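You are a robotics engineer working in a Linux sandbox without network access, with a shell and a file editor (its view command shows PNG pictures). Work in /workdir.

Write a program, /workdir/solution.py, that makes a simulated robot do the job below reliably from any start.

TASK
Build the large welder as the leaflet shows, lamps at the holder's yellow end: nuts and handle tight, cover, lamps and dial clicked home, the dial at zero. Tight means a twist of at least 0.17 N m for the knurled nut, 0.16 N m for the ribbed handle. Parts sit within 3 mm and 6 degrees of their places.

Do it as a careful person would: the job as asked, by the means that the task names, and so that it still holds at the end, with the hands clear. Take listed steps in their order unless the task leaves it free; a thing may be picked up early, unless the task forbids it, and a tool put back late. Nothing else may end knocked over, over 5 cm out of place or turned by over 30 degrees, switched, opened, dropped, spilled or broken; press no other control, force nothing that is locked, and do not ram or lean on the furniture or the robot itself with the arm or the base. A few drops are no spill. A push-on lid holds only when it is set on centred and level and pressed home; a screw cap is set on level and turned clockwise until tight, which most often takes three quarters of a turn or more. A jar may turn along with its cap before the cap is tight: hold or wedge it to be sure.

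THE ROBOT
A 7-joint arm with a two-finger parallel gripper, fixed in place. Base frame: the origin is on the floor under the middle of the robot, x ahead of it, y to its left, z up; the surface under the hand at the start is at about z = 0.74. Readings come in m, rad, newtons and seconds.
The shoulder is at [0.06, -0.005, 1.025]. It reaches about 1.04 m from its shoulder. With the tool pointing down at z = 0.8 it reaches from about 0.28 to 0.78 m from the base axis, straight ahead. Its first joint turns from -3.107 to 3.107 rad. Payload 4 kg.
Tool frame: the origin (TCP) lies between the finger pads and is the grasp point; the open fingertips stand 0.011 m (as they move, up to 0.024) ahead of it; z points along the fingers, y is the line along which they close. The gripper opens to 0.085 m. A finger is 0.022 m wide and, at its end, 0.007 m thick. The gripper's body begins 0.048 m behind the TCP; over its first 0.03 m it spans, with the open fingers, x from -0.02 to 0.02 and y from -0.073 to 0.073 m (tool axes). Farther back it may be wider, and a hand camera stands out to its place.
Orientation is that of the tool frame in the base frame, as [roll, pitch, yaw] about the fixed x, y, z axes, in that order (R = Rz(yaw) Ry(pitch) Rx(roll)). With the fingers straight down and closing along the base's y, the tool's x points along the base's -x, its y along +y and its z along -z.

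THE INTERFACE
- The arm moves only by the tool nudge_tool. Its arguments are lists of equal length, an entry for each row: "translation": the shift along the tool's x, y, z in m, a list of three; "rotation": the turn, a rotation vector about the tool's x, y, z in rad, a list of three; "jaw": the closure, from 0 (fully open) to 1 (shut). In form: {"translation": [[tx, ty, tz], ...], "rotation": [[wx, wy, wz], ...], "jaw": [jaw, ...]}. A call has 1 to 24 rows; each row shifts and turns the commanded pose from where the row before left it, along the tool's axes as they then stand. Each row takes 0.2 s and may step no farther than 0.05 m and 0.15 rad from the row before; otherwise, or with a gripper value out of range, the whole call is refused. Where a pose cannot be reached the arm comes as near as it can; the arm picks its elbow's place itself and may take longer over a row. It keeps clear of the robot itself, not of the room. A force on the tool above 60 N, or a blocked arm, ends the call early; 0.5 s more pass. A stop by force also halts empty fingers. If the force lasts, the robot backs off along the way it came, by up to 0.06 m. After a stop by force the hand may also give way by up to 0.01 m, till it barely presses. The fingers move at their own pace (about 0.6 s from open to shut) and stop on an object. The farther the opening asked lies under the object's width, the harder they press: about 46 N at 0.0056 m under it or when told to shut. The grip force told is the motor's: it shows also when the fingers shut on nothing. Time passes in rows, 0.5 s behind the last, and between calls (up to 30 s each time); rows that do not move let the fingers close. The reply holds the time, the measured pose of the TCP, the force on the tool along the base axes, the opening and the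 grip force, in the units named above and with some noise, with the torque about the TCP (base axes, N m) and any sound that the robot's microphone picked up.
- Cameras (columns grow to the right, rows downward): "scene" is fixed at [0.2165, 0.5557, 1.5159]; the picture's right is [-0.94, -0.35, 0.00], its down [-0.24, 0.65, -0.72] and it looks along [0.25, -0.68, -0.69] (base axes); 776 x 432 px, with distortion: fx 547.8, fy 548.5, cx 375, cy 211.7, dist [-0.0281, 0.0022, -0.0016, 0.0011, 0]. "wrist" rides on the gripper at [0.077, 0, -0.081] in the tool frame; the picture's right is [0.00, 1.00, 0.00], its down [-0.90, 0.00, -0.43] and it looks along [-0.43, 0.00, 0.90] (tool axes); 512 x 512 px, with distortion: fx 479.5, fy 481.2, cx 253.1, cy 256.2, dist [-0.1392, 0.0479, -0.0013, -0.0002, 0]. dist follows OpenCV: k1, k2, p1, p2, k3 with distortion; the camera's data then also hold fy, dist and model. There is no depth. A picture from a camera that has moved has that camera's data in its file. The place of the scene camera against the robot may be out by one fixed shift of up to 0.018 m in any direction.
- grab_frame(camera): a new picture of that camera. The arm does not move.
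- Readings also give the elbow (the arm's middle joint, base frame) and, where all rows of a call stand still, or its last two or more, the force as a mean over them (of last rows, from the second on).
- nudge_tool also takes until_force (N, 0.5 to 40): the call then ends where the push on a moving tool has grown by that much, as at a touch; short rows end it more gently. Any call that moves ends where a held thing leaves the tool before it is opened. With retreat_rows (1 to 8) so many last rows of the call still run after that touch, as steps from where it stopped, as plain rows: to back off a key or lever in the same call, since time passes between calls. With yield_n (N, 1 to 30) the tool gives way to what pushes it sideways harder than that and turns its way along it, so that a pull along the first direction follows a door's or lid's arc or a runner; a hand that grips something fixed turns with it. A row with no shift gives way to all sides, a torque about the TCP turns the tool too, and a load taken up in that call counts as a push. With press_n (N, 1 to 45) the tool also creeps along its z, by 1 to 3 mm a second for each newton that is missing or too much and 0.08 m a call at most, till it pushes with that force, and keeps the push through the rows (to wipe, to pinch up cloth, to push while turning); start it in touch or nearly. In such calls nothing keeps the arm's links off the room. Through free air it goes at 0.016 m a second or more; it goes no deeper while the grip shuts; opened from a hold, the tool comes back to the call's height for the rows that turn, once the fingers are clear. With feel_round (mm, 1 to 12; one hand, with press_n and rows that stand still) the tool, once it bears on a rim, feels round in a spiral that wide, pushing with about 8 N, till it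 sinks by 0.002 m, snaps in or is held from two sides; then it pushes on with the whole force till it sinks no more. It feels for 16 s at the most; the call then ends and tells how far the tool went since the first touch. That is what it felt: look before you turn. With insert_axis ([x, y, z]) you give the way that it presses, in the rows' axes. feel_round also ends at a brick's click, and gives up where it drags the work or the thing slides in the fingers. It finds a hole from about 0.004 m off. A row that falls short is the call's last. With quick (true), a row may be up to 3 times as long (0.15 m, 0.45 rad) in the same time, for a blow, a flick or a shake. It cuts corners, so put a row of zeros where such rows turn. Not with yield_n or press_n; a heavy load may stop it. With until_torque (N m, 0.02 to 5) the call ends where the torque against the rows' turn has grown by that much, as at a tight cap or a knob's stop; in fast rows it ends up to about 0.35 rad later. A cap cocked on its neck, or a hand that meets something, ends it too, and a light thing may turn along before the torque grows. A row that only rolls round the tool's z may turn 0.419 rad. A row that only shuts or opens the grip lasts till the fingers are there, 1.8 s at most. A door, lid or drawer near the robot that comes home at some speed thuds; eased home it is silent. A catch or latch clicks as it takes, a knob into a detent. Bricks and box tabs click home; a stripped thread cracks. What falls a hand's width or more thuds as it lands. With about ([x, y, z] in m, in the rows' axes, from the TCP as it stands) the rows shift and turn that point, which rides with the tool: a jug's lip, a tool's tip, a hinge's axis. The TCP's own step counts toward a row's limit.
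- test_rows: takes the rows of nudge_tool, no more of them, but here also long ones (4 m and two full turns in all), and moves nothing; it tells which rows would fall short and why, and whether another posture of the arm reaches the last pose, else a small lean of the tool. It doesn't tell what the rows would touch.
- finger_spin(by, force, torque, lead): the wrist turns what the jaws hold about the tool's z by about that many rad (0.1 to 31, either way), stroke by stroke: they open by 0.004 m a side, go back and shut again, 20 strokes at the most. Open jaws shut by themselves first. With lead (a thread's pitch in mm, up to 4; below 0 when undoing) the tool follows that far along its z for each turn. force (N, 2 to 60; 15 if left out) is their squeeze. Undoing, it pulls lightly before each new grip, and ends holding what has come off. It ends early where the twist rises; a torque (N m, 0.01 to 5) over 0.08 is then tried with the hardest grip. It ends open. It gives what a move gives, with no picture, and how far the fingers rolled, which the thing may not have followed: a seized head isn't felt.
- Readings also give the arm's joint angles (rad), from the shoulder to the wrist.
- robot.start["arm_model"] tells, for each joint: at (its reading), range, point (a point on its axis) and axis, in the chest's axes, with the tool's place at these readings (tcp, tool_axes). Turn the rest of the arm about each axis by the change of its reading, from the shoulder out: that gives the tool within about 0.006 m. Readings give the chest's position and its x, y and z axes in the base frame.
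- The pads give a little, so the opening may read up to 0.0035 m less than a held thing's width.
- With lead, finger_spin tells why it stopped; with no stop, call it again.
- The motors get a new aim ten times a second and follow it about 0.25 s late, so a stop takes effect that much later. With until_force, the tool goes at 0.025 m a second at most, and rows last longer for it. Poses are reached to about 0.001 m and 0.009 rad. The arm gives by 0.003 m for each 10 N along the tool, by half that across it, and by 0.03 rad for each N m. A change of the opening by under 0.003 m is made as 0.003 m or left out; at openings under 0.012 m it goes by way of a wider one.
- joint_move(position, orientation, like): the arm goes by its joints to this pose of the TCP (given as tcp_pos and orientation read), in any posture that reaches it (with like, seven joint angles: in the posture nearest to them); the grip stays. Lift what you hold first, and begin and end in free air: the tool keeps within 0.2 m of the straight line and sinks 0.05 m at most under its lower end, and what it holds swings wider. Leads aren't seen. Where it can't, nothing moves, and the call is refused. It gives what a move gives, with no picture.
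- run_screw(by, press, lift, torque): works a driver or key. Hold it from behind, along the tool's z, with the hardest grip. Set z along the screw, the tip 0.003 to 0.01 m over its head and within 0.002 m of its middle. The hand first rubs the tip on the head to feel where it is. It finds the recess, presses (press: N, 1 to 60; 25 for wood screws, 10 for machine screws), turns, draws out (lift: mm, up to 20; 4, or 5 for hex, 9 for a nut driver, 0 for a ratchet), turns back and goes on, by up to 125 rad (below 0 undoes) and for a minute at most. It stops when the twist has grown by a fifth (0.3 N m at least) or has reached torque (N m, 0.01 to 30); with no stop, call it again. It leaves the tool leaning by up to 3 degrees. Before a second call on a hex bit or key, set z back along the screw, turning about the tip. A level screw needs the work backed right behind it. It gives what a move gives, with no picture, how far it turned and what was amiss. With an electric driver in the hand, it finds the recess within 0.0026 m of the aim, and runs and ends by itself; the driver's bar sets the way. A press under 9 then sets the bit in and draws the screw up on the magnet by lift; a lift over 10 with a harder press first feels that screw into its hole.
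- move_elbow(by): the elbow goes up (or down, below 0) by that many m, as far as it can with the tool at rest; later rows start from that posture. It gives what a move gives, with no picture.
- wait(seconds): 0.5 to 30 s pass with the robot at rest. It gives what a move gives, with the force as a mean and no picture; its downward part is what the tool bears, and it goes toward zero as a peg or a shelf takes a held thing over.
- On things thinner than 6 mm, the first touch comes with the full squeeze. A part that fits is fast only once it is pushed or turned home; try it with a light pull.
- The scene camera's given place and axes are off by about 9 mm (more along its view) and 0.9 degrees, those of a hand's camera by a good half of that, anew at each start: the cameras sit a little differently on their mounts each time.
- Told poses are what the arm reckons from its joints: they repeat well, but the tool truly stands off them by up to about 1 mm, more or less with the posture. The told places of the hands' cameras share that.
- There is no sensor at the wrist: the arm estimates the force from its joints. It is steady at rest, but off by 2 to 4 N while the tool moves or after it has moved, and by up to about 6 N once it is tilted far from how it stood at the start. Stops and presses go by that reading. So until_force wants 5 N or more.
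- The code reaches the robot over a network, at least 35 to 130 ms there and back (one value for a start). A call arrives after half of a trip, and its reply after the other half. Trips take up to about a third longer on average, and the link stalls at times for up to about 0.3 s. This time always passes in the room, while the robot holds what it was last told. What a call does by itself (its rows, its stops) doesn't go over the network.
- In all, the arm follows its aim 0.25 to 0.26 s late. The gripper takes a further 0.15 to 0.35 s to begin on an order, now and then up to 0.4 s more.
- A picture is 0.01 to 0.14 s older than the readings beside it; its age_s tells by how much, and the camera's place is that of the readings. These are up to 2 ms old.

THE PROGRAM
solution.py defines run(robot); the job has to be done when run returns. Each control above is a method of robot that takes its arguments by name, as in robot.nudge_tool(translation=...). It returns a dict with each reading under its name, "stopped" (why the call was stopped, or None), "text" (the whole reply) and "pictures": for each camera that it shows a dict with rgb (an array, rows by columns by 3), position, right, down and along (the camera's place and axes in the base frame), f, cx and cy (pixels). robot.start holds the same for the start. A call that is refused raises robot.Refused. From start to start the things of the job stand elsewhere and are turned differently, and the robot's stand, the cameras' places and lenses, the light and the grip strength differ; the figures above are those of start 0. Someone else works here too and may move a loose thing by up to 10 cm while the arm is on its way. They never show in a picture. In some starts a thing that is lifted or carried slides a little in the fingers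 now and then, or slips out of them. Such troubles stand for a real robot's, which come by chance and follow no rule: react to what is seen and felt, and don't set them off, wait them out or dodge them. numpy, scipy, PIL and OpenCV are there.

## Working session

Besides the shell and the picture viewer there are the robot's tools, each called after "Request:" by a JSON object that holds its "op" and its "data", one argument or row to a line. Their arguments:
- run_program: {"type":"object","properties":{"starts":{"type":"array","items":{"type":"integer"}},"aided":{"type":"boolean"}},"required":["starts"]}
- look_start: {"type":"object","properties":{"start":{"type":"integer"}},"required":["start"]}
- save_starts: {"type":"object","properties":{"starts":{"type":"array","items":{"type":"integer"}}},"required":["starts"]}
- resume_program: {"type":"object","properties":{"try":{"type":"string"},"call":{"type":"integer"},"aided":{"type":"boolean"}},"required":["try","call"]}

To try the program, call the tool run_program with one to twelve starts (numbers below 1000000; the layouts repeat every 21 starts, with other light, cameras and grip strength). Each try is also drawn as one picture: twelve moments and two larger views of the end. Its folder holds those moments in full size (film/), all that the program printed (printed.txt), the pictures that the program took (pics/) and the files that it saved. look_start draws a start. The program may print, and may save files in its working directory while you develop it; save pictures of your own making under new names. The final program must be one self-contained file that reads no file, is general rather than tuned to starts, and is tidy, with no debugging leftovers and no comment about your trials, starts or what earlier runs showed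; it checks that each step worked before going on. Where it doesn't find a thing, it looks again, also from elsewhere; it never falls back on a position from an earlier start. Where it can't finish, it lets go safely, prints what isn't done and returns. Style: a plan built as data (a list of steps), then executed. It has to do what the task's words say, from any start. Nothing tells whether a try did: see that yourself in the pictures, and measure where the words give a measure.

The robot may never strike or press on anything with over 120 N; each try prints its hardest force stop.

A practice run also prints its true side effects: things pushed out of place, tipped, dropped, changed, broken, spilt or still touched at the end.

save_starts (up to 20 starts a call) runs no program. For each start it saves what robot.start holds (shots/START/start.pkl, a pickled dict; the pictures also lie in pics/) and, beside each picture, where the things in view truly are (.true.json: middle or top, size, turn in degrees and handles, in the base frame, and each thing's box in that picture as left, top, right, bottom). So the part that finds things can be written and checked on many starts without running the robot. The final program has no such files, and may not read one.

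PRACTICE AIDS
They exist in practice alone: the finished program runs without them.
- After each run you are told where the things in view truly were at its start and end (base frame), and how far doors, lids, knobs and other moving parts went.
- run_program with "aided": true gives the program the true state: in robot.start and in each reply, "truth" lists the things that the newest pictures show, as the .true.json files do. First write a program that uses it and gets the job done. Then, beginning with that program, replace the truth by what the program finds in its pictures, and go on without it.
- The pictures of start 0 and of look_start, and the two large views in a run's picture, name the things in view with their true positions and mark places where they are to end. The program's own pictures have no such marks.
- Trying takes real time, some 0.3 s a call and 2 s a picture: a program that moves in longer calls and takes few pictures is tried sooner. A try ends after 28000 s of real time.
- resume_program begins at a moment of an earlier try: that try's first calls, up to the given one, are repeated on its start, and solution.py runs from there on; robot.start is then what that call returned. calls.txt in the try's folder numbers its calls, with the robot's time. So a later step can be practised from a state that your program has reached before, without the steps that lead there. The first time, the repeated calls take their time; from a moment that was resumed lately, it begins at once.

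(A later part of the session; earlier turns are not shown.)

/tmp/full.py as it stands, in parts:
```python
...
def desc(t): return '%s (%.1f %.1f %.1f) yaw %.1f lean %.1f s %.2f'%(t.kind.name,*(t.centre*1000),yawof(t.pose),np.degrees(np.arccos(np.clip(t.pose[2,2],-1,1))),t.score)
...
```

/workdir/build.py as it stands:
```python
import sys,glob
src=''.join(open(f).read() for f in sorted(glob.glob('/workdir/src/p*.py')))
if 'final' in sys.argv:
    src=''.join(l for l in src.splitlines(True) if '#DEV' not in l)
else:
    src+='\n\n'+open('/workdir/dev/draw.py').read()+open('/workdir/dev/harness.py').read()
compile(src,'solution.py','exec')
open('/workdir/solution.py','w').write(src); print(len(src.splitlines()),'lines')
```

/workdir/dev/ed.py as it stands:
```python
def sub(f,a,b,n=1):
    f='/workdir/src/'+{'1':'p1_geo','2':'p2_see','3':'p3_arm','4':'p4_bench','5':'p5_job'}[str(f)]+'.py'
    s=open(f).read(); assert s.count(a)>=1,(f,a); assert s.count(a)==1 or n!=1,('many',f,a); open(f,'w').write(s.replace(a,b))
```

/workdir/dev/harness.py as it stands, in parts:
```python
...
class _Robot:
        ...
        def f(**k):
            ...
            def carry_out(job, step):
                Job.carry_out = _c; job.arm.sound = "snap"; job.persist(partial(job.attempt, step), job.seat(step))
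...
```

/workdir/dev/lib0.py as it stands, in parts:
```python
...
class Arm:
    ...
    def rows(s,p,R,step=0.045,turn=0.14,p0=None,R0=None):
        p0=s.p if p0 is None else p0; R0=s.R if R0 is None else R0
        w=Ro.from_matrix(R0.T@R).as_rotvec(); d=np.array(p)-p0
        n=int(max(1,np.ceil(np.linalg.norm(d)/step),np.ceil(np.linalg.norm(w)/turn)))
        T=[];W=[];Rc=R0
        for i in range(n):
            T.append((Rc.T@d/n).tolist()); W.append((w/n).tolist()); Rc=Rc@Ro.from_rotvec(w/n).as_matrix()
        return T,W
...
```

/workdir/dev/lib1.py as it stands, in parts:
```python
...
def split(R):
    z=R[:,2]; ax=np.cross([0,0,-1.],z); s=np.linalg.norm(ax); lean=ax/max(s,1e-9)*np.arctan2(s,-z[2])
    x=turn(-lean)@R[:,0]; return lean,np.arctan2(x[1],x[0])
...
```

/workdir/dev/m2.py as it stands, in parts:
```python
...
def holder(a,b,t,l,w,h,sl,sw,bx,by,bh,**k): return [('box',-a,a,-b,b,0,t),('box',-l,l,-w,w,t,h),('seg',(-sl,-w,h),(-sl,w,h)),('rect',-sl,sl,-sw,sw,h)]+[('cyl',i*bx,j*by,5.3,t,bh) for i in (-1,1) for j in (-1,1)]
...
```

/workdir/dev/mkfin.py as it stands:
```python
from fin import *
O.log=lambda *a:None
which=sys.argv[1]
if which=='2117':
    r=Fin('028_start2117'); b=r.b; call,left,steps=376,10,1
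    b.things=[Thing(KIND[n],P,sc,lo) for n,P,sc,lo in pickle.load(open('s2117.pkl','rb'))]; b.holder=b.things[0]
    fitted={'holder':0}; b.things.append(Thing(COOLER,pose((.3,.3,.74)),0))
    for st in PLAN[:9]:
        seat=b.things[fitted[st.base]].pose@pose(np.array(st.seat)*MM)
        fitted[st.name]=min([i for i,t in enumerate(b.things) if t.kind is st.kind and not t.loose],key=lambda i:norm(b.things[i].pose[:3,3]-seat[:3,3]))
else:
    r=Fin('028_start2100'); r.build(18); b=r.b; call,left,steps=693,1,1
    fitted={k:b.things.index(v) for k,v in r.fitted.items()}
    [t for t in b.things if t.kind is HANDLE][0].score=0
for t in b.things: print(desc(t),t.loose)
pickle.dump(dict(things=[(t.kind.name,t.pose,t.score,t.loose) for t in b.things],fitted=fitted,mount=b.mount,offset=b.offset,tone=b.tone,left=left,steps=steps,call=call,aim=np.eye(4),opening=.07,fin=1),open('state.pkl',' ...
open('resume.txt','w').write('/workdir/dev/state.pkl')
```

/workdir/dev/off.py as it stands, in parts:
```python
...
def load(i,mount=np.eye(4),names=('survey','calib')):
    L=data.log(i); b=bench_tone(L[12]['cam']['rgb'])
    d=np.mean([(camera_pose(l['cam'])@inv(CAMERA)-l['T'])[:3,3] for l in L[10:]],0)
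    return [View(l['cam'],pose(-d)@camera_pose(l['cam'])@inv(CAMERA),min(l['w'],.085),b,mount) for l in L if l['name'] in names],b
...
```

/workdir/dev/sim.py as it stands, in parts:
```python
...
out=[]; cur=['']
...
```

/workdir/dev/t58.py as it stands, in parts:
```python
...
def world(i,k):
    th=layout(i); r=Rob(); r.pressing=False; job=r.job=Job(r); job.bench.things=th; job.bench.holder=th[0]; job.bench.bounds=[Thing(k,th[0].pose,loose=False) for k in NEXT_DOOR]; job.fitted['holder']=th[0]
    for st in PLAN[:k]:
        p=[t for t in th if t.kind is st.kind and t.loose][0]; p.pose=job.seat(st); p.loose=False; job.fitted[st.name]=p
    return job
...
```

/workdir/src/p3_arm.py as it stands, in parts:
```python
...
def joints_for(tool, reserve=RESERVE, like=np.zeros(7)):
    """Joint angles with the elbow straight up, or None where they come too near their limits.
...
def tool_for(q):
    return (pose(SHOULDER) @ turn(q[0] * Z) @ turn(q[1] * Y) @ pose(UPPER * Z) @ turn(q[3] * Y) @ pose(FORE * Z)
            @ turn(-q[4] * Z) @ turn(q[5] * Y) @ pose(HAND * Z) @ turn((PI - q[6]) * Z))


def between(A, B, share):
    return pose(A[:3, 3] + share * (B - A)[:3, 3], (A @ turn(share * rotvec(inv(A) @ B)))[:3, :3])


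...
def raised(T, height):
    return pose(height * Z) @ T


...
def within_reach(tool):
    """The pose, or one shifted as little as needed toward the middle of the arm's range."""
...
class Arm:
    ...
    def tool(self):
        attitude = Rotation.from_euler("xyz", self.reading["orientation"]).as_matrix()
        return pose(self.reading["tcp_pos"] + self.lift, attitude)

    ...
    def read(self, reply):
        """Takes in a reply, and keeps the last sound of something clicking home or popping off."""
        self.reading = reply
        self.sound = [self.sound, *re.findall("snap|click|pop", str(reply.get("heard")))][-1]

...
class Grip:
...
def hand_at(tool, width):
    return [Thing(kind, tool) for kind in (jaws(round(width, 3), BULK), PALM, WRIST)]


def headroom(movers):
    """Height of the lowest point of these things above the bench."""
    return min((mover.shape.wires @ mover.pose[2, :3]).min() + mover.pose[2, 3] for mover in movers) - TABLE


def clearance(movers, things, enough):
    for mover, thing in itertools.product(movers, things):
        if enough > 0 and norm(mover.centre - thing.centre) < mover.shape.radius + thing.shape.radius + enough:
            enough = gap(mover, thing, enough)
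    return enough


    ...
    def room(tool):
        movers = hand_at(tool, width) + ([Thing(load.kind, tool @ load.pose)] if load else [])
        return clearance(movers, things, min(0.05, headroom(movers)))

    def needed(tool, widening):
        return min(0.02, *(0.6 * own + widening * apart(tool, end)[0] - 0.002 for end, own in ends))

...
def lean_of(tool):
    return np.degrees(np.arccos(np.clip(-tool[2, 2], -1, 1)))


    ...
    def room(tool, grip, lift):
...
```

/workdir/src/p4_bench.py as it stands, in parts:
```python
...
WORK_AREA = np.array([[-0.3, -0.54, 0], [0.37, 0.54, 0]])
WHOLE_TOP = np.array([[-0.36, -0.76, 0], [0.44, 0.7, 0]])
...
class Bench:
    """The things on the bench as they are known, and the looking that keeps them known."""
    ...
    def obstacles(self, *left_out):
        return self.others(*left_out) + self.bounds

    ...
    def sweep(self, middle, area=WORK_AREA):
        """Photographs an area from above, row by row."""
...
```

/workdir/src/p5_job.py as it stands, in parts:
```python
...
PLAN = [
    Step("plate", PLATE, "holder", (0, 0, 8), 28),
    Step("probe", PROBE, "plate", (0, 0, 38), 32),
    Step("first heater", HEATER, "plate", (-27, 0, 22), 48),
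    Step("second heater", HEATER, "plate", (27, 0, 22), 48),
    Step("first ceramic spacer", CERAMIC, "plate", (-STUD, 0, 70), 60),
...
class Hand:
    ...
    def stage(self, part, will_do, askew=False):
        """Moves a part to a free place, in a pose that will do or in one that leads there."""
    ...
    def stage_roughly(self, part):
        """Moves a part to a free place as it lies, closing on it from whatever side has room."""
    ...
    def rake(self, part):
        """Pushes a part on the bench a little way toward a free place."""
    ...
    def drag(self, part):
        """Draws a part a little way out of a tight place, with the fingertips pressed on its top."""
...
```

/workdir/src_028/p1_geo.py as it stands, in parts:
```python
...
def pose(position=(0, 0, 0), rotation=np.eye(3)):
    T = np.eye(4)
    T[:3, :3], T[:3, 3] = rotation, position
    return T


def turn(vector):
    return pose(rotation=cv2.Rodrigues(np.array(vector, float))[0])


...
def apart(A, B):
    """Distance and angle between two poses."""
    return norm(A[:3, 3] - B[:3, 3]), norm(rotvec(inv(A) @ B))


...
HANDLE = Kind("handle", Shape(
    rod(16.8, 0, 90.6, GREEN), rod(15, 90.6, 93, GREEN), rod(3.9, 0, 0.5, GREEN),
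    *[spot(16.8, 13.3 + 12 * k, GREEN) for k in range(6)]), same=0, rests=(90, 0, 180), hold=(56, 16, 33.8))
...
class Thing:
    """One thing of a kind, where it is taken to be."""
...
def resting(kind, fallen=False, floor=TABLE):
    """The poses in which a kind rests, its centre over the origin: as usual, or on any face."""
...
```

Request:
{"op": "resume_program", "data": {
  "try": "028_start2117",
  "call": 376
}}

```text
start 2117: the program ran to its end; ended at 1040 s after 114 calls; force stops 0; side effects: none; picture: runs/029_start2117/film.png
truly, at the start (base frame, m): large heating plate middle [0.665, -0.002, 0.805], turned -89.0 degrees; cartridge heater middle [0.67, 0.129, 0.772], turned -159.0 degrees; cartridge heater middle [0.817, 0.099, 0.772], turned -44.0 degrees; temperature probe middle [0.472, 0.011, 0.764], turned -73.0 degrees; ceramic spacer middle [0.522, -0.061, 0.752], turned -41.0 degrees; short spacer middle [0.761, -0.15, 0.747], turned -45.0 degrees; ceramic spacer middle [0.573, 0.04, 0.752], turned 131.0 degrees; short spacer middle [0.729, 0.174, 0.747], turned -81.0 degrees; heat shield middle [0.478, -0.232, 0.747], turned -88.0 degrees; mounting flange middle [0.467, -0.476, 0.747], turned -75.0 degrees; long-spindle thermostat middle [0.369, -0.288, 0.759], turned 130.0 degrees; finned cooler middle [0.712, -0.214, 0.748], turned 78.0 degrees; knurled nut middle [0.584, -0.472, 0.746], turned -18.0 degrees; knurled nut middle [0.591, -0.556, 0.746], turned -4.0 degrees; large welder cover middle [0.722, -0.343, 0.76], turned -117.0 degrees; red panel lamp middle [0.725, -0.038, 0.766], turned -90.0 degrees
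truly, at the end (base frame, m): large heating plate middle [0.6, -0.19, 0.813], turned -90.0 degrees; ceramic spacer middle [0.601, -0.135, 0.83], turned 71.0 degrees; heat shield middle [0.601, -0.19, 0.836], turned -90.0 degrees; mounting flange middle [0.6, -0.19, 0.865], turned -90.0 degrees; long-spindle thermostat middle [0.369, -0.288, 0.759], turned 130.0 degrees; finned cooler middle [0.521, 0.01, 0.748], turned 90.0 degrees; knurled nut middle [0.584, -0.472, 0.746], turned -18.0 degrees; knurled nut middle [0.591, -0.556, 0.746], turned -4.0 degrees; large welder cover middle [0.38, -0.471, 0.76], turned -60.0 degrees; red panel lamp middle [0.725, -0.038, 0.766], turned -90.0 degrees; white panel lamp middle [0.481, -0.19, 0.748], turned 30.0 degrees; heat dial middle [0.877, -0.442, 0.748], turned -8.0 degrees; ribbed handle middle [0.757, -0.574, 0.757], turned -17.0 degrees
```

```bash
cd /workdir; cat runs/029_start2117/printed.txt; cut -c1-220 runs/029_start2117/log.txt
```

```text
 376    0 lift [-0.1  0.9  0.5]
 376    0 == flange cpu 1 [-0.28, 1.1, 0.1, 0.53, -0.09, 1.56, 0.03]
 412  840 stock holder (599.6 -189.2 757.9) yaw -90.0 lean 0.0 s 0.00; rack (724.7 10.7 751.8) yaw -90.0 lean 0.0 s 0.81; leaflet (892.7 -179.2 872.8) yaw -4.2 lean 30.0 s 0.78; leaflet's stand (914.6 -180.8 746.5) yaw -
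 416  859   seen mounting flange (667.4 -186.2 747.3) yaw -96.4 lean 179.9 s 0.92 [-0.0 0.1 -0.2 | 0 -1 -0] [66.8 66.8]
 416  859   DRAG mounting flange (667.4 -186.2 747.4) yaw -96.4 lean 179.9 s 0.92 [ 41.6 -27.8   0. ] lean 0
 419  889   touch [0.3 0.3 0.4 | -1 -2 0] [ 0.8 -0.2  0.5] stopped in row 8: the force on the tool 
 420  890   pushed [0.8 0.1 0.3 | -4 -5 0] [-1.5  0.6 11.3] 
 421  893   dragged [44.2 -28.5 0.2 | -4 -12 0] [-1.4 -1.2 11.5] 
 428  902   seen mounting flange (704.9 -211.8 746.1) yaw -95.9 lean 176.4 s 0.33 [2.3 -3.2 -1.3 | 62 6 9] [95.4 95.3]
 428  902   SOUGHT mounting flange (708.6 -214.8 747.2) yaw 82.7 lean 179.5 s 0.95
 428  902   STAGE mounting flange (379.6 90.8 815.0) yaw 150.0 lean 90.0 s 0.00 
 430  930   last 0.97 e0.81 [-0.1 0.1 0.3 | 0 9 0] lean 30
 433  936   gripped 58.0/58.0 50N [0.0 0.5 0.1 | -0 2 -1]
 434  936   hand [-0.1 0.0 0.0 | 0 0 0] skew [ 0.  0. -0.] e 0.79
 439  947   hand [-0.1 -0.0 -0.1  e 0.80
 441  950   down 0.5 [-0.3 -0.6 0.5 | 2 1 0] [-0.2 -1.   5.8]
 447  960   seen mounting flange (379.1 90.0 814.9) yaw 149.8 lean 90.0 s 0.59 [-0.2 -0.2 -0.1 | -2 -1 -3] [59.1 20.8]
 447  960   STAGE mounting flange (379.6 90.8 747.3) yaw 120.0 lean 0.0 s 0.00 
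 449  967   last 0.86 e0.77 [0.5 0.2 -0.2 | -1 -1 15] lean 60
 452  973   gripped 58.4/58.0 50N [0.1 0.3 0.0 | 1 -0 2]
 453  973   hand [-0.6 -0.1 -0.0 | -0 -0 0] skew [-0.5 -0.   1.2] e 0.62
 457  983   hand [-0.6 0.2 0.9  e 0.65
 460  987   down 5.3 [-0.1 0.3 5.3 | -0 3 -4] [ 1.  -0.4  0.6]
 468 1001   seen mounting flange (378.7 90.3 747.7) yaw 119.7 lean 0.2 s 0.90 [-0.9 -0.9 0.2 | 0 -0 -2] [89.8 68.9]
 470 1004   last 0.97 e0.76 [0.4 -0.1 0.0 | 0 0 1] lean 0
 473 1009   gripped 58.0/58.0 49N [-0.2 -0.6 -0.2 | -0 4 -3]
 474 1009   hand [-0.2 -0.0 0.0 | -0 0 0] skew [ 0.2  0.  -0.2] e 0.70
 478 1020   hand [0.1 -0.0 2.1  e 0.63
 478 1020   SLID? [0.2 0.1 3.8 | 0 -3 -0] e 0.71 was 0.70
 478 1020   base [0.0 0.0 0.0 | -0 -0 -0]  arm [0.2 0.6 -0.3 | -1 3 4]
 480 1022   hand [0.0 0.0 0.0  e 0.72
 480 1022   base [0.0 0.0 0.0 | -0 -0 -0]  arm [0.6 0.7 -0.2 | 1 3 4]
 482 1027   down 0.3 [0.5 -0.1 0.3 | -2 -2 4] [-1.1 -0.9  3.5]
 489 1037   rebase plate [0.2 -0.2 0.0 | -0 -0 -4]
 489 1037   check [89.6 80.2] [0.1 0.0 0.4 | 0 -0 9]
 489 1037 == end cpu 67 [-0.16, 0.9, 0.42, 0.78, -0.26, 1.65, 0.46]
 490 1040 END cpu 67
```

View /workdir/runs/029_start2117/film.png

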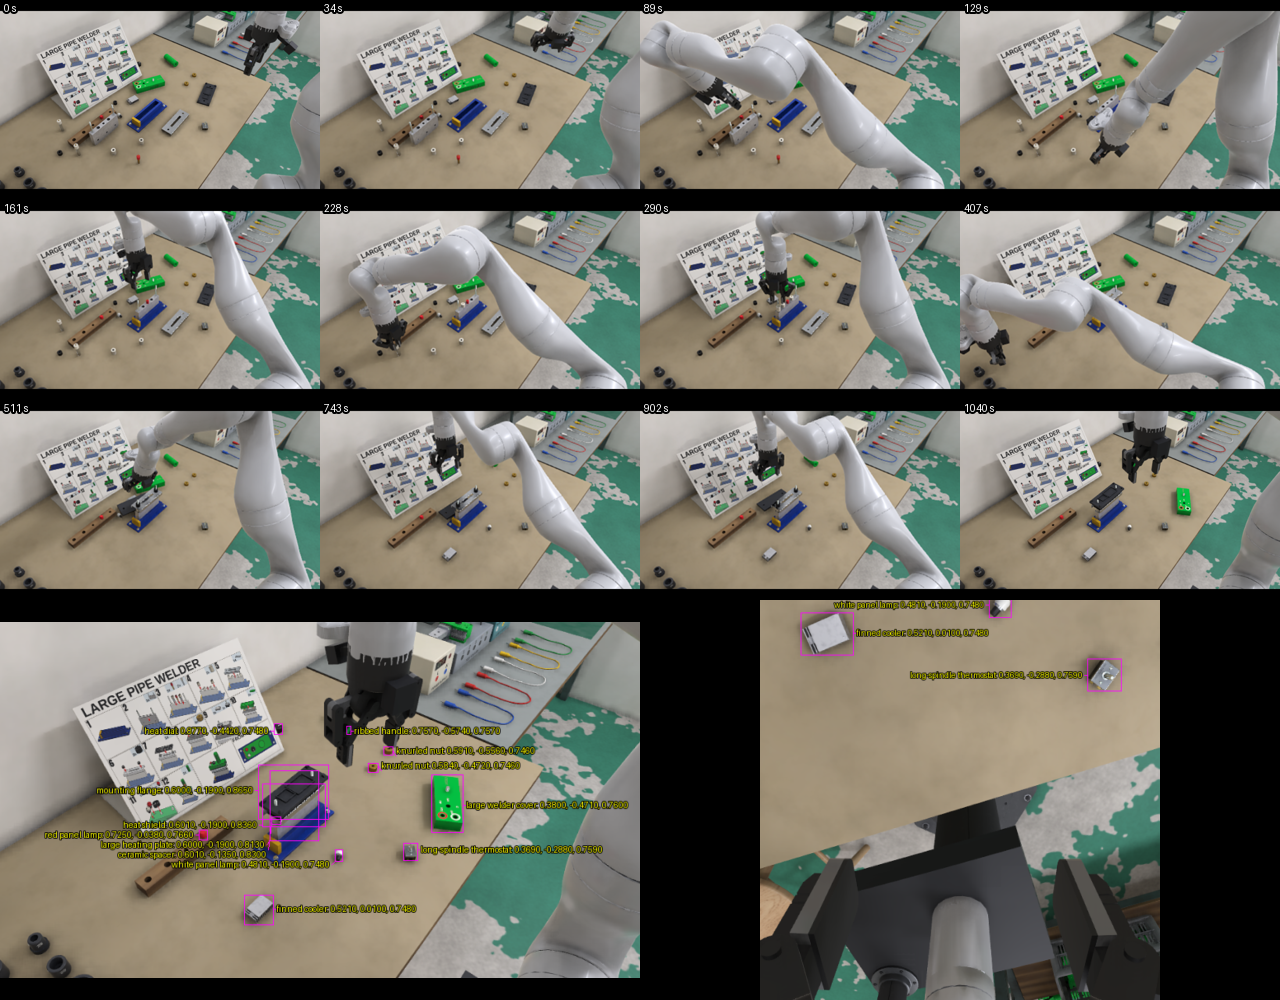

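```bash
cd /workdir/dev && export OMP_NUM_THREADS=1 OPENBLAS_NUM_THREADS=1 && cat sim.py | head -80; cat t58.py | head -60; python3 mkfin.py 2100 | tail -22
```

```text
# planning-only run of the whole job on known layouts: python3 sim.py [-v] starts
import off as O
from off import *
V='-v' in sys.argv
def layout(i):
    th=[Thing(KIND[n],T,.7) for n,T,s in pickle.load(open(f'found{i}.pkl','rb'))]
    dz=TABLE-th[0].pose[2,3]
    for t in th:
        t.pose=raised(t.pose,dz)
    for t in th:
        t.loose=bool(t.kind.hold)
        if t.loose and .004<headroom([t]) and floats(t,[o for o in th if o is not t]): t.pose=raised(t.pose,-headroom([t]))
    return th
class Rob:
    Refused=KeyError
    def __init__(s): s.T=tool_for([0,.1,0,1.6,0,1.4,0]); s.w=.085; s.rows=0; s.q=joints_for(s.T); s.start=s.reply()
    def reply(s,**k): return dict(tcp_pos=s.T[:3,3],orientation=Rotation.from_matrix(s.T[:3,:3]).as_euler('xyz'),gripper_width=s.w,gripper_force=40,wrist_force=[0,0,0],wrist_torque=0,stopped=None,text='',**{'joint angles':s.q,'fingers rolled':0,'strokes':1})|k
    def nudge_tool(s,translation,rotation,jaw,**k):
        for t,r in zip(translation,rotation):
            assert norm(t)<=.05 and norm(r)<=.15
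            s.T=s.T@pose(t)@turn(r); s.rows+=1
            q=joints_for(s.T,-.02,s.q); s.q=s.q if q is None else q
            if joints_for(s.T,-.02) is None and not getattr(s,'bad',0)==s.rows-1: out.append('UNREACH')
            if joints_for(s.T,-.02) is None: s.bad=s.rows
        s.w=OPEN*(1-jaw[-1]); h=s.job.hand
        if jaw[-1]==1 and h.grip and not s.pressing: s.w=h.grip.width
        return s.reply(heard='snap' if k.get('press_n',0)>12 else None)
    def wait(s,**k): return s.reply()
    def finger_spin(s,**k): return s.reply(stopped='torque asked')
class VW:
    def __init__(s,a): s.tool=a.tool; s.width=a.width; s.pose=s.tool@CAMERA; s.eye=s.pose[:3,3]
O.fit=lambda t,*a,**k: Thing(t.kind,t.pose)
def _rate(t,*a): t.score=.7; return t
O.rate=_rate; O.settle=lambda t,*a,**k:Thing(t.kind,t.pose,.7); O.edge_score=lambda *a:.7
Bench.snap=lambda s:VW(s.arm); Bench.refresh=lambda s,v,p,r:setattr(p,'score',.7); Bench.take_stock=lambda s,v,a=0:[setattr(t,'score',.7) for t in s.things]; Bench.photograph=lambda s:(0,0,0); Bench.develop=lambda *a:0
_click=Job.click
def click(s,*a):
    s.arm.robot.pressing=True; r=_click(s,*a); s.arm.robot.pressing=False; return r
Job.click=click
_ins=Job.insert
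def insert(s,step,goal):
    _ins(s,step,goal); s.tried=getattr(s,'tried',set()); first=step.name not in s.tried; s.tried.add(step.name)
    return 0 if first and FLIPS else .006
Job.insert=insert; FLIPS='-f' in sys.argv
out=[]; cur=['']
def lg(*a):
    s=' '.join(map(str,a)).strip()
    if s.startswith('TROUBLE'): m=cur[0]+':!'+s[8:]; m in out or out.append(m)
    elif s.startswith('STAGE'): out.append(cur[0]+':stage'+'R'*('ROUGH' in s)+('('+s[6:10]+')' if s[6:10] not in cur[0] else ''))
    elif s.startswith('RAKE'): out.append(cur[0]+':rake')
    elif V and s.startswith('last') and not s.endswith(' 0'): out.append(cur[0]+':'+s.split()[-1])
O.log=lg
def simulate(th,steps=PLAN):
    r=Rob(); r.pressing=False; job=r.job=Job(r); job.bench.things=th; job.bench.holder=th[0]; job.bench.bounds=[Thing(k,th[0].pose,loose=False) for k in NEXT_DOOR]; job.fitted['holder']=th[0]
    cur[0]='room'; job.persist(job.make_room,np.eye(4))
    for st in steps:
        cur[0]=st.name.replace('second ','2').replace('first ','1')[:7]
        try: job.carry_out(st)
        except Trouble as e:
            p=[t for t in job.bench.things if t.kind is st.kind and t.loose]; out.append('FAIL '+(desc(p[0])[:-7] if p else ''))
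            if not p: break
            p[0].pose=job.seat(st); p[0].loose=False; job.fitted[st.name]=p[0]
    try: job.withdraw()
    except Trouble as e: out.append('WITHDRAW '+str(e))
    return job
if __name__=='__main__':
    for i in [int(a) for a in sys.argv[1:] if a[0]!='-']:
        out.clear(); t0=time.time(); job=simulate(layout(i)); print(i,'%.0fs'%(time.time()-t0),job.arm.robot.rows,'; '.join(out),flush=True)
# Monte Carlo: the step's part has fallen somewhere; planning only
from sim import *
import sim,copy
rng=np.random.default_rng(int(sys.argv[1])); T0=time.time(); limit=float(sys.argv[2])
def world(i,k):
    th=layout(i); r=Rob(); r.pressing=False; job=r.job=Job(r); job.bench.things=th; job.bench.holder=th[0]; job.bench.bounds=[Thing(k,th[0].pose,loose=False) for k in NEXT_DOOR]; job.fitted['holder']=th[0]
    for st in PLAN[:k]:
        p=[t for t in th if t.kind is st.kind and t.loose][0]; p.pose=job.seat(st); p.loose=False; job.fitted[st.name]=p
    return job
while time.time()-T0<limit:
    i=int(rng.integers(20)); k=int(rng.integers(1,19)); st=PLAN[k]
    try: job=world(i,k); p=[t for t in job.bench.things if t.kind is st.kind and t.loose][0]
    except IndexError: continue
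    for _ in range(50):
        s=rng.uniform(); c=(p.centre*(1-s)+job.seat(st)[:3,3]*s+rng.normal(0,.07,3))*(1,1,0)
        R=resting(st.kind,True,job.bench.holder.pose[2,3]); cand=Thing(st.kind,pose(c)@turn(rng.uniform(0,7)*Z)@R[rng.integers(len(R))],.7)
        if clearance([cand],job.bench.others(p),.01)>0.0005: break
    p.pose=cand.pose; d0=desc(p)[:-7]; out.clear(); cur[0]=''; t0=time.time(); job.bench.latest=p
    try: job.carry_out(st); res='ok'
    except Trouble as e: res='FAIL'
    print(res,i,k,d0,'r%.0f'%(100*norm((cand.centre-SHOULDER)[:2])),'gap%.0f'%(1000*gap(cand,job.bench.holder,.099)),'%.0fs'%(time.time()-t0),' '.join(o[1:].split('(')[0] for o in out),flush=True)
rack (725.2 108.4 752.4) yaw -90.0 lean 0.0 s 0.91 False
leaflet (890.1 -157.1 869.4) yaw -0.7 lean 30.0 s 0.85 False
leaflet's stand (912.1 -157.4 743.0) yaw -0.7 lean 0.0 s 0.00 False
handle (709.3 -503.8 756.2) yaw -26.8 lean 90.0 s 0.00 True
mounting flange (600.1 -91.2 865.3) yaw -90.0 lean 0.0 s 0.85 False
cover (600.1 -91.2 885.6) yaw -90.0 lean 0.0 s 0.80 False
heating plate (600.1 -91.2 812.8) yaw -90.0 lean 0.0 s 0.76 False
heat shield (600.1 -91.2 836.4) yaw -90.0 lean 0.0 s 0.69 False
cooler (600.1 -108.4 873.6) yaw -90.0 lean 0.0 s 0.90 False
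cartridge heater (600.1 -64.2 803.1) yaw -90.0 lean 0.0 s 0.73 False
cartridge heater (600.1 -118.2 803.2) yaw -90.0 lean 0.0 s 0.73 False
temperature probe (600.1 -91.2 811.1) yaw -90.0 lean 0.0 s 0.56 False
thermostat (600.1 -65.3 885.5) yaw -90.0 lean 0.0 s 0.54 False
knurled nut (600.2 -35.2 872.0) yaw -90.0 lean 0.0 s 0.90 False
knurled nut (600.1 -147.2 872.0) yaw -90.0 lean 0.0 s 0.87 False
white lamp (586.2 -32.2 896.9) yaw -90.0 lean 0.0 s 0.82 False
dial (600.1 -64.3 902.1) yaw -90.0 lean 0.0 s 0.81 False
short spacer (600.2 -35.2 850.9) yaw -90.0 lean 0.0 s 0.79 False
ceramic spacer (600.2 -35.2 829.7) yaw -90.0 lean 0.0 s 0.75 False
ceramic spacer (600.1 -147.2 829.7) yaw -90.0 lean 0.0 s 0.72 False
short spacer (600.1 -147.2 850.9) yaw -90.0 lean 0.0 s 0.68 False
red lamp (614.2 -32.2 896.9) yaw -90.0 lean 0.0 s 0.67 False
```

```bash
cd /workdir/dev && export OMP_NUM_THREADS=1 OPENBLAS_NUM_THREADS=1 && (nohup python3 sim.py 0 1 2 3 4 5 6 7 8 9 10 11 12 13 14 15 16 17 18 19 > s1.txt 2>&1 &) ; (nohup python3 t58.py 501 1500 > s2.txt 2>&1 &) ; sleep 1
```

```text
(no output)
```

Request:
{"op": "resume_program", "data": {
  "try": "028_start2100",
  "call": 693
}}

```text
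start 2100: the program ran to its end; ended at 1555 s after 0 calls; force stops 0; side effects: none; picture: runs/030_start2100/film.png
truly, at the start (base frame, m): large heating plate middle [0.661, 0.096, 0.805], turned -91.0 degrees; cartridge heater middle [0.793, 0.116, 0.772], turned 81.0 degrees; cartridge heater middle [0.514, 0.049, 0.772], turned -26.0 degrees; temperature probe middle [0.663, 0.188, 0.764], turned 51.0 degrees; ceramic spacer middle [0.476, 0.096, 0.752], turned 14.0 degrees; short spacer middle [0.522, 0.139, 0.747], turned 10.0 degrees; ceramic spacer middle [0.635, 0.261, 0.752], turned 41.0 degrees; short spacer middle [0.504, -0.002, 0.747], turned -7.0 degrees; heat shield middle [0.58, 0.118, 0.747], turned -97.0 degrees; mounting flange middle [0.44, -0.151, 0.747], turned 150.0 degrees; long-spindle thermostat middle [0.528, -0.046, 0.759], turned 88.0 degrees; finned cooler middle [0.681, -0.11, 0.748], turned -125.0 degrees; knurled nut middle [0.379, -0.398, 0.746], turned 5.0 degrees; knurled nut middle [0.605, -0.497, 0.746], turned -157.0 degrees; large welder cover middle [0.635, -0.304, 0.76], turned -60.0 degrees; red panel lamp middle [0.762, 0.023, 0.748], turned -90.0 degrees
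truly, at the end (base frame, m): large heating plate middle [0.6, -0.091, 0.813], turned -90.0 degrees; ceramic spacer middle [0.6, -0.148, 0.83], turned -60.0 degrees; heat shield middle [0.599, -0.092, 0.836], turned -90.0 degrees; mounting flange middle [0.6, -0.092, 0.865], turned -90.0 degrees; large welder cover middle [0.6, -0.092, 0.886], turned -90.0 degrees; red panel lamp middle [0.614, -0.033, 0.896], turned 38.0 degrees; white panel lamp middle [0.586, -0.033, 0.896], turned -39.0 degrees; heat dial middle [0.6, -0.065, 0.902], turned -91.0 degrees; ribbed handle middle [0.517, -0.731, 0.757], turned 86.0 degrees
Traceback (most recent call last):
  File "solution.py", line 2159, in run
    _run(_Robot(robot))
    ~~~~^^^^^^^^^^^^^^^
  File "solution.py", line 2071, in run
    job.prepare()
    ~~~~~~~~~~~^^
  File "solution.py", line 2149, in prepare
    a = job.arm; a.lift = (camera_pose(a.reading['pictures']['wrist']) @ inv(CAMERA))[:3, 3] - a.reading['tcp_pos'] - b.offset
                                       ~~~~~~~~~~~~~~~~~~~~~^^^^^^^^^
KeyError: 'wrist'
```

```bash
cd /workdir/dev && export OMP_NUM_THREADS=1 OPENBLAS_NUM_THREADS=1 && sed -i "s/camera_pose(a.reading\['pictures'\]\['wrist'\])/camera_pose(a.robot.grab_frame(camera='wrist')['pictures']['wrist'])/" harness.py && cd .. && python3 build.py && cat dev/resume.txt && echo && cat dev/s1.txt && grep -c ^ok dev/s2.txt; grep -v ^ok dev/s2.txt; pgrep -fa "sim.py|t58"
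```

```text
2163 lines
/workdir/dev/state.pkl
0 75s 2898 room:stage(cool); room:stage(ther); 2nut:stage(knur); white l:stage; red lam:stage; handle:stage; handle:stage
1 75s 2604 2short :stage(red ); 1nut:stage(knur); red lam:stage; handle:stage
2 53s 2646 1nut:stage(knur); dial:stage; white l:stage; handle:stage
3 72s 2862 room:stage(cool); room:stage(whit); 2nut:stage(knur); white l:stage; red lam:stage; handle:stage
4 77s 2730 1nut:stage(knur); white l:stage; red lam:stage; handle:stage
5 113s 2708 white l:stage; red lam:stageR; red lam:stage; handle:stage
6 77s 2684 room:stage(cool); white l:stage; red lam:stage; handle:stage
7 81s 2777 2nut:stage(knur); white l:stage; red lam:stage; handle:stage; handle:stage
8 76s 2739 2nut:stage(knur); white l:stage; red lam:stage; handle:stage
9 70s 2918 room:stage(cool); room:stage(ther); white l:stage; red lam:stage; handle:stage; handle:stage
10 69s 2740 cooler:stage; white l:stage; red lam:stage; handle:stage
11 78s 2643 1nut:stage(knur); white l:stage; red lam:stage; handle:stage
12 85s 2804 1nut:stage(knur); white l:stage; red lam:stage; handle:stage; handle:stage
13 68s 2642 white l:stage; red lam:stage; handle:stage; handle:stage
14 65s 2760 1nut:stage(knur); white l:stage; red lam:stage; handle:stage
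15 103s 2775 white l:stage; red lam:stage; red lam:stage; handle:stage; handle:stage
16 82s 2872 2nut:stage(knur); dial:stage; white l:stage; red lam:stage; handle:stage; handle:stage
17 59s 2715 1nut:stage(knur); white l:stage; handle:stage; handle:stage
18 59s 2584 white l:stageR; white l:stage; handle:stage
19 70s 2669 white l:stage; red lam:stage; handle:stage
128
Trying again: there is no clear way for the hand.
Trying again: there is no clear way for the hand.
Trying again: there is no clear way for the hand.
Trying again: there is no clear way for the hand.
Trying again: there is no clear way for the hand.
Trying again: there is no clear way for the hand.
FAIL 2 10 knurled nut (646.9 -144.8 750.9) yaw 155.4 lean 90.0 r60 gap4 20s stageR !there is no clear way for the hand
Trying again: there is no clear way for the hand.
Trying again: there is no clear way for the hand.
Trying again: there is no clear way for the hand.
Trying again: there is no clear way for the hand.
FAIL 5 16 white lamp (604.9 -188.6 752.0) yaw -74.5 lean 180.0 r58 gap14 18s stage !there is no clear way for the hand
Trying again: there is no clear way for the hand.
```

```bash
cd /workdir && rm -f dev/resume.txt && python3 build.py final && python3 dev/lint.py; cd dev && export OMP_NUM_THREADS=1 OPENBLAS_NUM_THREADS=1 && grep -n "no clear" s2.txt | grep -v Trying; cat > t90.py <<'E'
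from sim import *
import sim,traceback
exec(open('t58.py').read().split('rng=')[1].split('\n',1)[1].split('while time')[0])
i,k,c,yaw,lean=eval(sys.argv[1])
job=world(i,k); st=PLAN[k]; p=[t for t in job.bench.things if t.kind is st.kind and t.loose][0]
R=[r for r in resting(st.kind,True) if abs(np.degrees(np.arccos(np.clip(r[2,2],-1,1)))-lean)<5][0]
for a in np.arange(0,360,.5):
    p.pose=pose((c[0]/1000,c[1]/1000,0))@turn(np.radians(a)*Z)@R
    if abs(float(desc(p).split('yaw')[1].split()[0])-yaw)<.5: break
print(desc(p)); job.bench.latest=p
_go=Bench.go
def go(s,goal,rest=2):
    try: _go(s,goal,rest)
    except Trouble as e:
        a=s.arm; print('GO FAIL',[f.name for f in traceback.extract_stack()[-4:-1]],a.aim[:3,3]*1000,'lean',lean_of(a.aim),a.joints,'->',goal[:3,3]*1000,lean_of(goal),joints_for(goal),'w',a.width,a.opening,'load',s.load and s.load.kind.name)
        for T in (a.aim,goal):
            m=hand_at(T,max(a.width,a.opening))+([Thing(s.load.kind,T@s.load.pose)] if s.load else [])
            print('  room',headroom(m),[(t.kind.name,round(1000*clearance(m,[t],.02),1)) for t in s.obstacles() if clearance(m,[t],.02)<.02])
        for h in (.01,.02,.04,.06,.1):
            T=raised(a.aim,h); m=hand_at(T,max(a.width,a.opening))+([Thing(s.load.kind,T@s.load.pose)] if s.load else [])
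            print('  up',h,joints_for(T,0) is not None,[(t.kind.name,round(1000*clearance(m,[t],.02),1)) for t in s.obstacles() if clearance(m,[t],.02)<.02])
        raise SystemExit
Bench.go=go
job.carry_out(st); print('ok',out)
E
(timeout 100 python3 t90.py "2,10,(646.9,-144.8),155.4,90" > o1.txt 2>&1 &); timeout 100 python3 t90.py "5,16,(604.9,-188.6),-74.5,180"; sleep 3; cat o1.txt
```

```text
2045 lines
unused def run
undefined set()
1796 133 if not (far_out and self.stage(part, will_do, askew=True) or self.stage_roughly(part) or self.rake(part) or se
2022 50 print(f"Trying again: {trouble}.")
2041 88 print(f"Stopped: {trouble}. Not done: {', '.join(step.name for step in left)}.")
2045 56 print(f"The hand stays where it is: {trouble}.")
76:ok 13 13 cooler (604.5 -99.9 755.5) yaw 25.6 lean 90.0 r55 gap4 4s stage !there is no clear way for the hand
101:FAIL 2 10 knurled nut (646.9 -144.8 750.9) yaw 155.4 lean 90.0 r60 gap4 20s stageR !there is no clear way for the hand
130:FAIL 5 16 white lamp (604.9 -188.6 752.0) yaw -74.5 lean 180.0 r58 gap14 18s stage !there is no clear way for the hand
134:ok 1 12 thermostat (581.2 -124.2 751.4) yaw 7.8 lean 90.0 r54 gap2 3s stage !there is no clear way for the hand
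white lamp (604.9 -188.6 752.0) yaw -74.5 lean 180.0 s 0.70
GO FAIL ['stage', 'shift', 'set_down'] [ 618.47 -180.61  796.27] lean 29.999999999999993 [-0.15  1.25  0.    0.62  0.32  1.68  0.65] -> [ 422.82 -302.12  783.55] 60.00000000000001 [-1.17  1.18  0.    1.31 -0.77  1.49  2.63] w 0.0156 0.0 load white lamp
  room 0.030000000000000693 [('mounting flange', np.float64(12.2)), ('heat shield', np.float64(15.0)), ('cover', np.float64(16.0))]
  room 0.02026577855494527 []
  up 0.01 True [('mounting flange', np.float64(8.4)), ('heat shield', np.float64(14.8)), ('cover', np.float64(11.2))]
  up 0.02 True [('mounting flange', np.float64(8.7)), ('heat shield', np.float64(14.8)), ('cover', np.float64(8.4))]
  up 0.04 True [('mounting flange', np.float64(9.8)), ('heat shield', np.float64(19.6)), ('cover', np.float64(8.4))]
  up 0.06 True [('mounting flange', np.float64(15.5)), ('heat shield', np.float64(19.0)), ('cover', np.float64(9.8))]
  up 0.1 True [('mounting flange', np.float64(19.3)), ('cover', np.float64(14.0))]
knurled nut (646.9 -144.8 750.9) yaw 155.0 lean 90.0 s 0.70
GO FAIL ['stage_roughly', 'shift', 'set_down'] [ 656.36 -144.8   800.77] lean 14.999999999999996 [-0.21  1.18  0.    0.66  0.05  1.55  0.2 ] -> [ 480.22 -208.96  790.4 ] 14.999999999999945 [-0.6   0.79  0.    1.61 -0.27  0.91 -0.78] w 0.024236642837524414 0.0 load knurled nut
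  room 0.030371408493449437 [('holder', np.float64(17.0)), ('heat shield', np.float64(18.5))]
  room 0.020000000000000018 [('mounting flange', np.float64(18.1))]
  up 0.01 True [('holder', np.float64(19.5)), ('mounting flange', np.float64(18.6)), ('heat shield', np.float64(18.1))]
  up 0.02 True [('mounting flange', np.float64(16.0)), ('heat shield', np.float64(18.1))]
  up 0.04 True [('mounting flange', np.float64(13.1)), ('heat shield', np.float64(13.7))]
  up 0.06 True [('mounting flange', np.float64(12.7)), ('heat shield', np.float64(12.8))]
  up 0.1 True [('mounting flange', np.float64(11.5))]
```

```bash
cd /workdir/dev && export OMP_NUM_THREADS=1 OPENBLAS_NUM_THREADS=1 && python3 - <<'E'
from ed import sub
sub(3,'''    def needed(tool, widening):
        return min(0.02, *(0.6 * own + widening * apart(tool, end)[0] - 0.002 for end, own in ends))

    def leg(A, qa, B, qb, widening):''','''    def needed(tool, widening, most):
        return min(most, *(0.6 * own + widening * apart(tool, end)[0] - 0.002 for end, own in ends))

    def leg(A, qa, B, qb, margin):''')
sub(3,"if free < needed(rows[-1], widening):","if free < needed(rows[-1], *margin):")
sub(3,"room(tool) >= min(0.015, needed(tool, 0.15))","room(tool) >= needed(tool, 0.15, 0.015)")
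sub(3,"    for widening, rise in itertools.product((0.15, 0.02), (None, 0, 0.03, 0.06, 0.1, 0.15, 0.2, 0.26)):","    margins = [(0.15, 0.02), (0.02, 0.02)] + [(0.02, 0.008), (0.02, 0.004)] * bool(load)\n    for margin, rise in itertools.product(margins, (None, 0, 0.03, 0.06, 0.1, 0.15, 0.2, 0.26)):")
sub(3,"leg(A, qa, B, qb, widening) if","leg(A, qa, B, qb, margin) if")
sub(5,"""        if not (far_out and self.stage(part, will_do, askew=True) or self.stage_roughly(part) or self.rake(part) or self.drag(part)):
""","""        if far_out and self.stage(part, will_do, askew=True):
            return
        if not (self.stage_roughly(part) or self.rake(part) or self.drag(part)):
""")
E
(timeout 100 python3 t90.py "2,10,(646.9,-144.8),155.4,90" > o1.txt 2>&1 &); timeout 100 python3 t90.py "5,16,(604.9,-188.6),-74.5,180"; sleep 2; cat o1.txt
cat > t91.py <<'E'
# both sweeps, planning only, with the work built
from sim import *
exec(open('t58.py').read().split('rng=')[1].split('\n',1)[1].split('while time')[0])
for i in map(int,sys.argv[1:]):
    job=world(i,18); out.clear()
    try: print(i,[len(job.bench.sweep(job.bench.holder.centre,a)) for a in (WORK_AREA,WHOLE_TOP)],out)
    except Trouble as e: print(i,'TROUBLE',e)
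job=world(0,18); p=[t for t in job.bench.things if t.kind is HANDLE][0]; p.pose=pose((.517,-.731,0))@turn(np.radians(86)*Z)@resting(HANDLE)[0]; out.clear(); job.carry_out(PLAN[18]); print(out)
E
timeout 200 python3 t91.py 0 3 7 12 17
```

```text
white lamp (604.9 -188.6 752.0) yaw -74.5 lean 180.0 s 0.70
GO FAIL ['stage', 'shift', 'set_down'] [ 618.47 -180.61  796.27] lean 29.999999999999993 [-0.15  1.25  0.    0.62  0.32  1.68  0.65] -> [ 422.82 -302.12  783.55] 60.00000000000001 [-1.17  1.18  0.    1.31 -0.77  1.49  2.63] w 0.0156 0.0 load white lamp
  room 0.030000000000000693 [('mounting flange', np.float64(12.2)), ('heat shield', np.float64(15.0)), ('cover', np.float64(16.0))]
  room 0.02026577855494527 []
  up 0.01 True [('mounting flange', np.float64(8.4)), ('heat shield', np.float64(14.8)), ('cover', np.float64(11.2))]
  up 0.02 True [('mounting flange', np.float64(8.7)), ('heat shield', np.float64(14.8)), ('cover', np.float64(8.4))]
  up 0.04 True [('mounting flange', np.float64(9.8)), ('heat shield', np.float64(19.6)), ('cover', np.float64(8.4))]
  up 0.06 True [('mounting flange', np.float64(15.5)), ('heat shield', np.float64(19.0)), ('cover', np.float64(9.8))]
  up 0.1 True [('mounting flange', np.float64(19.3)), ('cover', np.float64(14.0))]
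0 [18, 24] []
3 [18, 24] []
7 [18, 24] []
12 [18, 24] []
17 [18, 24] []
[':stage(hand)']
```

```bash
cd /workdir/dev && export OMP_NUM_THREADS=1 OPENBLAS_NUM_THREADS=1 && cat o1.txt; python3 - <<'E'
s=open('t90.py').read()
s=s.replace("        raise SystemExit","""        top=max(a.aim[2,3],goal[2,3]); w=max(a.width,a.opening)
        def rm(T):
            m=hand_at(T,w)+[Thing(s.load.kind,T@s.load.pose)]; return round(1000*clearance(m,s.obstacles(),min(.05,headroom(m))))
        for rise in (0,.03,.06,.1,.15,.2,.26):
            st_=[within_reach(raised(T,top+rise-T[2,3])) for T in (a.aim,goal)]; q=[joints_for(T,0) for T in st_]
            print(rise,[T[:3,3]*1000 for T in st_],q)
            if all(x is not None for x in q): print('   ',[rm(between(a.aim,st_[0],t)) for t in np.linspace(0,1,8)],[rm(tool_for(q[0]+t*(q[1]-q[0]))) for t in np.linspace(0,1,16)],[rm(between(st_[1],goal,t)) for t in np.linspace(0,1,8)])
        raise SystemExit""")
open('t92.py','w').write(s)
E
timeout 100 python3 t92.py "5,16,(604.9,-188.6),-74.5,180" | tail -14
```

```text
knurled nut (646.9 -144.8 750.9) yaw 155.0 lean 90.0 s 0.70
ok [':stageR(knur)', ':stage(knur)', ':stage(knur)']
0 [array([ 618.47, -180.61,  796.27]), array([ 422.82, -302.12,  796.27])] [array([-0.15,  1.25,  0.  ,  0.62,  0.32,  1.68,  0.65]), array([-1.17,  1.15,  0.  ,  1.31, -0.77,  1.51,  2.62])]
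    [12, 12, 12, 12, 12, 12, 12, 12] [12, -1, -15, -2, -8, -12, -15, -15, -14, -11, -6, -4, 7, 15, 24, 33] [33, 31, 29, 28, 26, 24, 22, 20]
0.03 [array([ 618.47, -180.61,  826.27]), array([ 422.82, -302.12,  826.27])] [array([-0.15,  1.22,  0.  ,  0.6 ,  0.32,  1.74,  0.67]), array([-1.17,  1.1 ,  0.  ,  1.33, -0.77,  1.54,  2.59])]
    [12, 10, 9, 8, 8, 8, 8, 8] [8, -4, -3, -8, -13, -4, -3, 0, -22, -17, -3, -2, 21, 45, 50, 50] [50, 50, 50, 45, 39, 32, 26, 20]
0.06 [array([ 618.47, -180.61,  856.27]), array([ 422.82, -302.12,  856.27])] [array([-0.15,  1.19,  0.  ,  0.57,  0.33,  1.8 ,  0.69]), array([-1.17,  1.04,  0.  ,  1.33, -0.77,  1.57,  2.55])]
    [12, 9, 8, 8, 8, 8, 10, 10] [10, -3, -11, -7, -11, -12, -3, -9, -8, -15, -1, 19, 40, 50, 50, 50] [50, 50, 50, 50, 50, 41, 31, 20]
0.1 [array([ 618.47, -180.61,  896.27]), array([ 422.82, -302.12,  896.27])] [array([-0.15,  1.16,  0.  ,  0.5 ,  0.34,  1.89,  0.72]), array([-1.17,  0.97,  0.  ,  1.33, -0.77,  1.62,  2.5 ])]
    [12, 8, 8, 8, 10, 10, 14, 14] [14, 0, -4, -4, -12, -12, -13, -13, -5, 4, 15, 27, 40, 50, 50, 50] [50, 50, 50, 50, 50, 50, 36, 20]
0.15 [array([ 618.47, -180.61,  946.27]), array([ 422.82, -302.12,  946.27])] [array([-0.15,  1.16,  0.  ,  0.34,  0.36,  2.03,  0.78]), array([-1.17,  0.9 ,  0.  ,  1.31, -0.77,  1.69,  2.44])]
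    [12, 8, 8, 10, 14, 14, 19, 33] [33, 14, 3, -7, -14, -14, -8, -4, 4, 14, 25, 40, 50, 50, 50, 50] [50, 50, 50, 50, 50, 50, 44, 20]
0.2 [array([ 575.65, -166.76,  996.27]), array([ 422.82, -302.12,  996.27])] [array([-0.14,  0.94,  0.  ,  0.65,  0.34,  1.95,  0.73]), array([-1.17,  0.83,  0.  ,  1.27, -0.79,  1.77,  2.36])]
    [12, 3, -2, -1, -3, 10, 32, 50] [50, 49, 42, 36, 36, 35, 38, 44, 50, 50, 50, 50, 50, 50, 50, 50] [50, 50, 50, 50, 50, 50, 50, 20]
0.26 [array([ 518.56, -148.3 , 1056.27]), array([ 422.82, -302.12, 1056.27])] [array([-0.12,  0.73,  0.  ,  0.88,  0.33,  1.94,  0.71]), array([-1.17,  0.76,  0.  ,  1.2 , -0.81,  1.87,  2.25])]
    [12, -2, -4, -11, 8, 45, 50, 50] [50, 50, 50, 50, 50, 50, 50, 50, 50, 50, 50, 50, 50, 50, 50, 50] [50, 50, 50, 50, 50, 50, 50, 20]
```

```bash
cd /workdir/dev && export OMP_NUM_THREADS=1 OPENBLAS_NUM_THREADS=1 && python3 - <<'E'
from ed import sub
sub(3,'''    margins = [(0.15, 0.02), (0.02, 0.02)] + [(0.02, 0.008), (0.02, 0.004)] * bool(load)
    for margin, rise in itertools.product(margins, (None, 0, 0.03, 0.06, 0.1, 0.15, 0.2, 0.26)):
        stops = [] if rise is None else [within_reach(raised(T, top + rise - T[2, 3])) for T in (start, goal)]
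        if any(joints_for(stop, 0) is None for stop in stops):
''','''    manners = [(0.15, 0.02, 0), (0.02, 0.02, 0)] + [(0.02, 0.008, 0.14), (0.02, 0.004, 0.08)] * bool(load)
    for (*margin, upright), rise in itertools.product(manners, (None, 0, 0.03, 0.06, 0.1, 0.15, 0.2, 0.26)):
        stops = [] if rise is None else climb(start, top + rise, upright) + climb(goal, top + rise, upright)[::-1]
        if any(joints_for(stop, 0) is None for stop in stops[1:3]):
''')
sub(3,'''def route(start, posture''','''def climb(tool, level, upright):
    """Two stops on the way up to a level: one at most upright above the tool, and one within reach at that level."""
    first = raised(tool, min(upright, level - tool[2, 3]))
    return [tool if joints_for(first, 0) is None else first, within_reach(raised(tool, level - tool[2, 3]))]


def route(start, posture''')
E
(timeout 100 python3 sim.py 3 > o1.txt 2>&1 &); timeout 60 python3 t90.py "5,16,(604.9,-188.6),-74.5,180" | tail -3;  timeout 60 python3 t90.py "13,13,(604.5,-99.9),25.6,90" | tail -3; timeout 60 python3 t90.py "1,12,(581.2,-124.2),7.8,90" | tail -3; timeout 60 python3 t90.py "2,10,(646.9,-144.8),155.4,90" | tail -3; while pgrep -f "sim.py 3" >/dev/null && [ ! -s o1.txt ]; do sleep 2; done; cat o1.txt
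```

```text
white lamp (604.9 -188.6 752.0) yaw -74.5 lean 180.0 s 0.70
ok [':stage(whit)', ':stage(whit)']
cooler (604.5 -99.9 763.8) yaw 25.5 lean 90.0 s 0.70
ok [':stage(cool)']
thermostat (581.2 -124.2 755.4) yaw 7.5 lean 90.0 s 0.70
ok [':stage(ther)']
knurled nut (646.9 -144.8 750.9) yaw 155.0 lean 90.0 s 0.70
ok [':stageR(knur)', ':stage(knur)', ':stage(knur)']
3 78s 2862 room:stage(cool); room:stage(whit); 2nut:stage(knur); white l:stage; red lam:stage; handle:stage
```

```bash
cd /workdir && ls dev/resume.txt dev/survey_only 2>/dev/null; python3 build.py final && python3 dev/lint.py; rm -rf src_031; cp -r src src_031; cp solution.py solution_031.py; grep -nE "log\(|record\(|mark\(|open\(|_todo" solution.py; python3 -c "import solution; print(len(solution.PLAN))"
```

```text
2054 lines
unused def run
undefined set()
2031 50 print(f"Trying again: {trouble}.")
2050 88 print(f"Stopped: {trouble}. Not done: {', '.join(step.name for step in left)}.")
2054 56 print(f"The hand stays where it is: {trouble}.")
400:    light = np.log(cv2.GaussianBlur(rgb.astype(np.float32), (0, 0), 0.7) + 8)
601:        yellows.append(np.log(view.rgb[window][(colours == GOLD) & view.open[window]] + 8.0) @ (0.5, 0.5, -1) - 0.32)
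19
```

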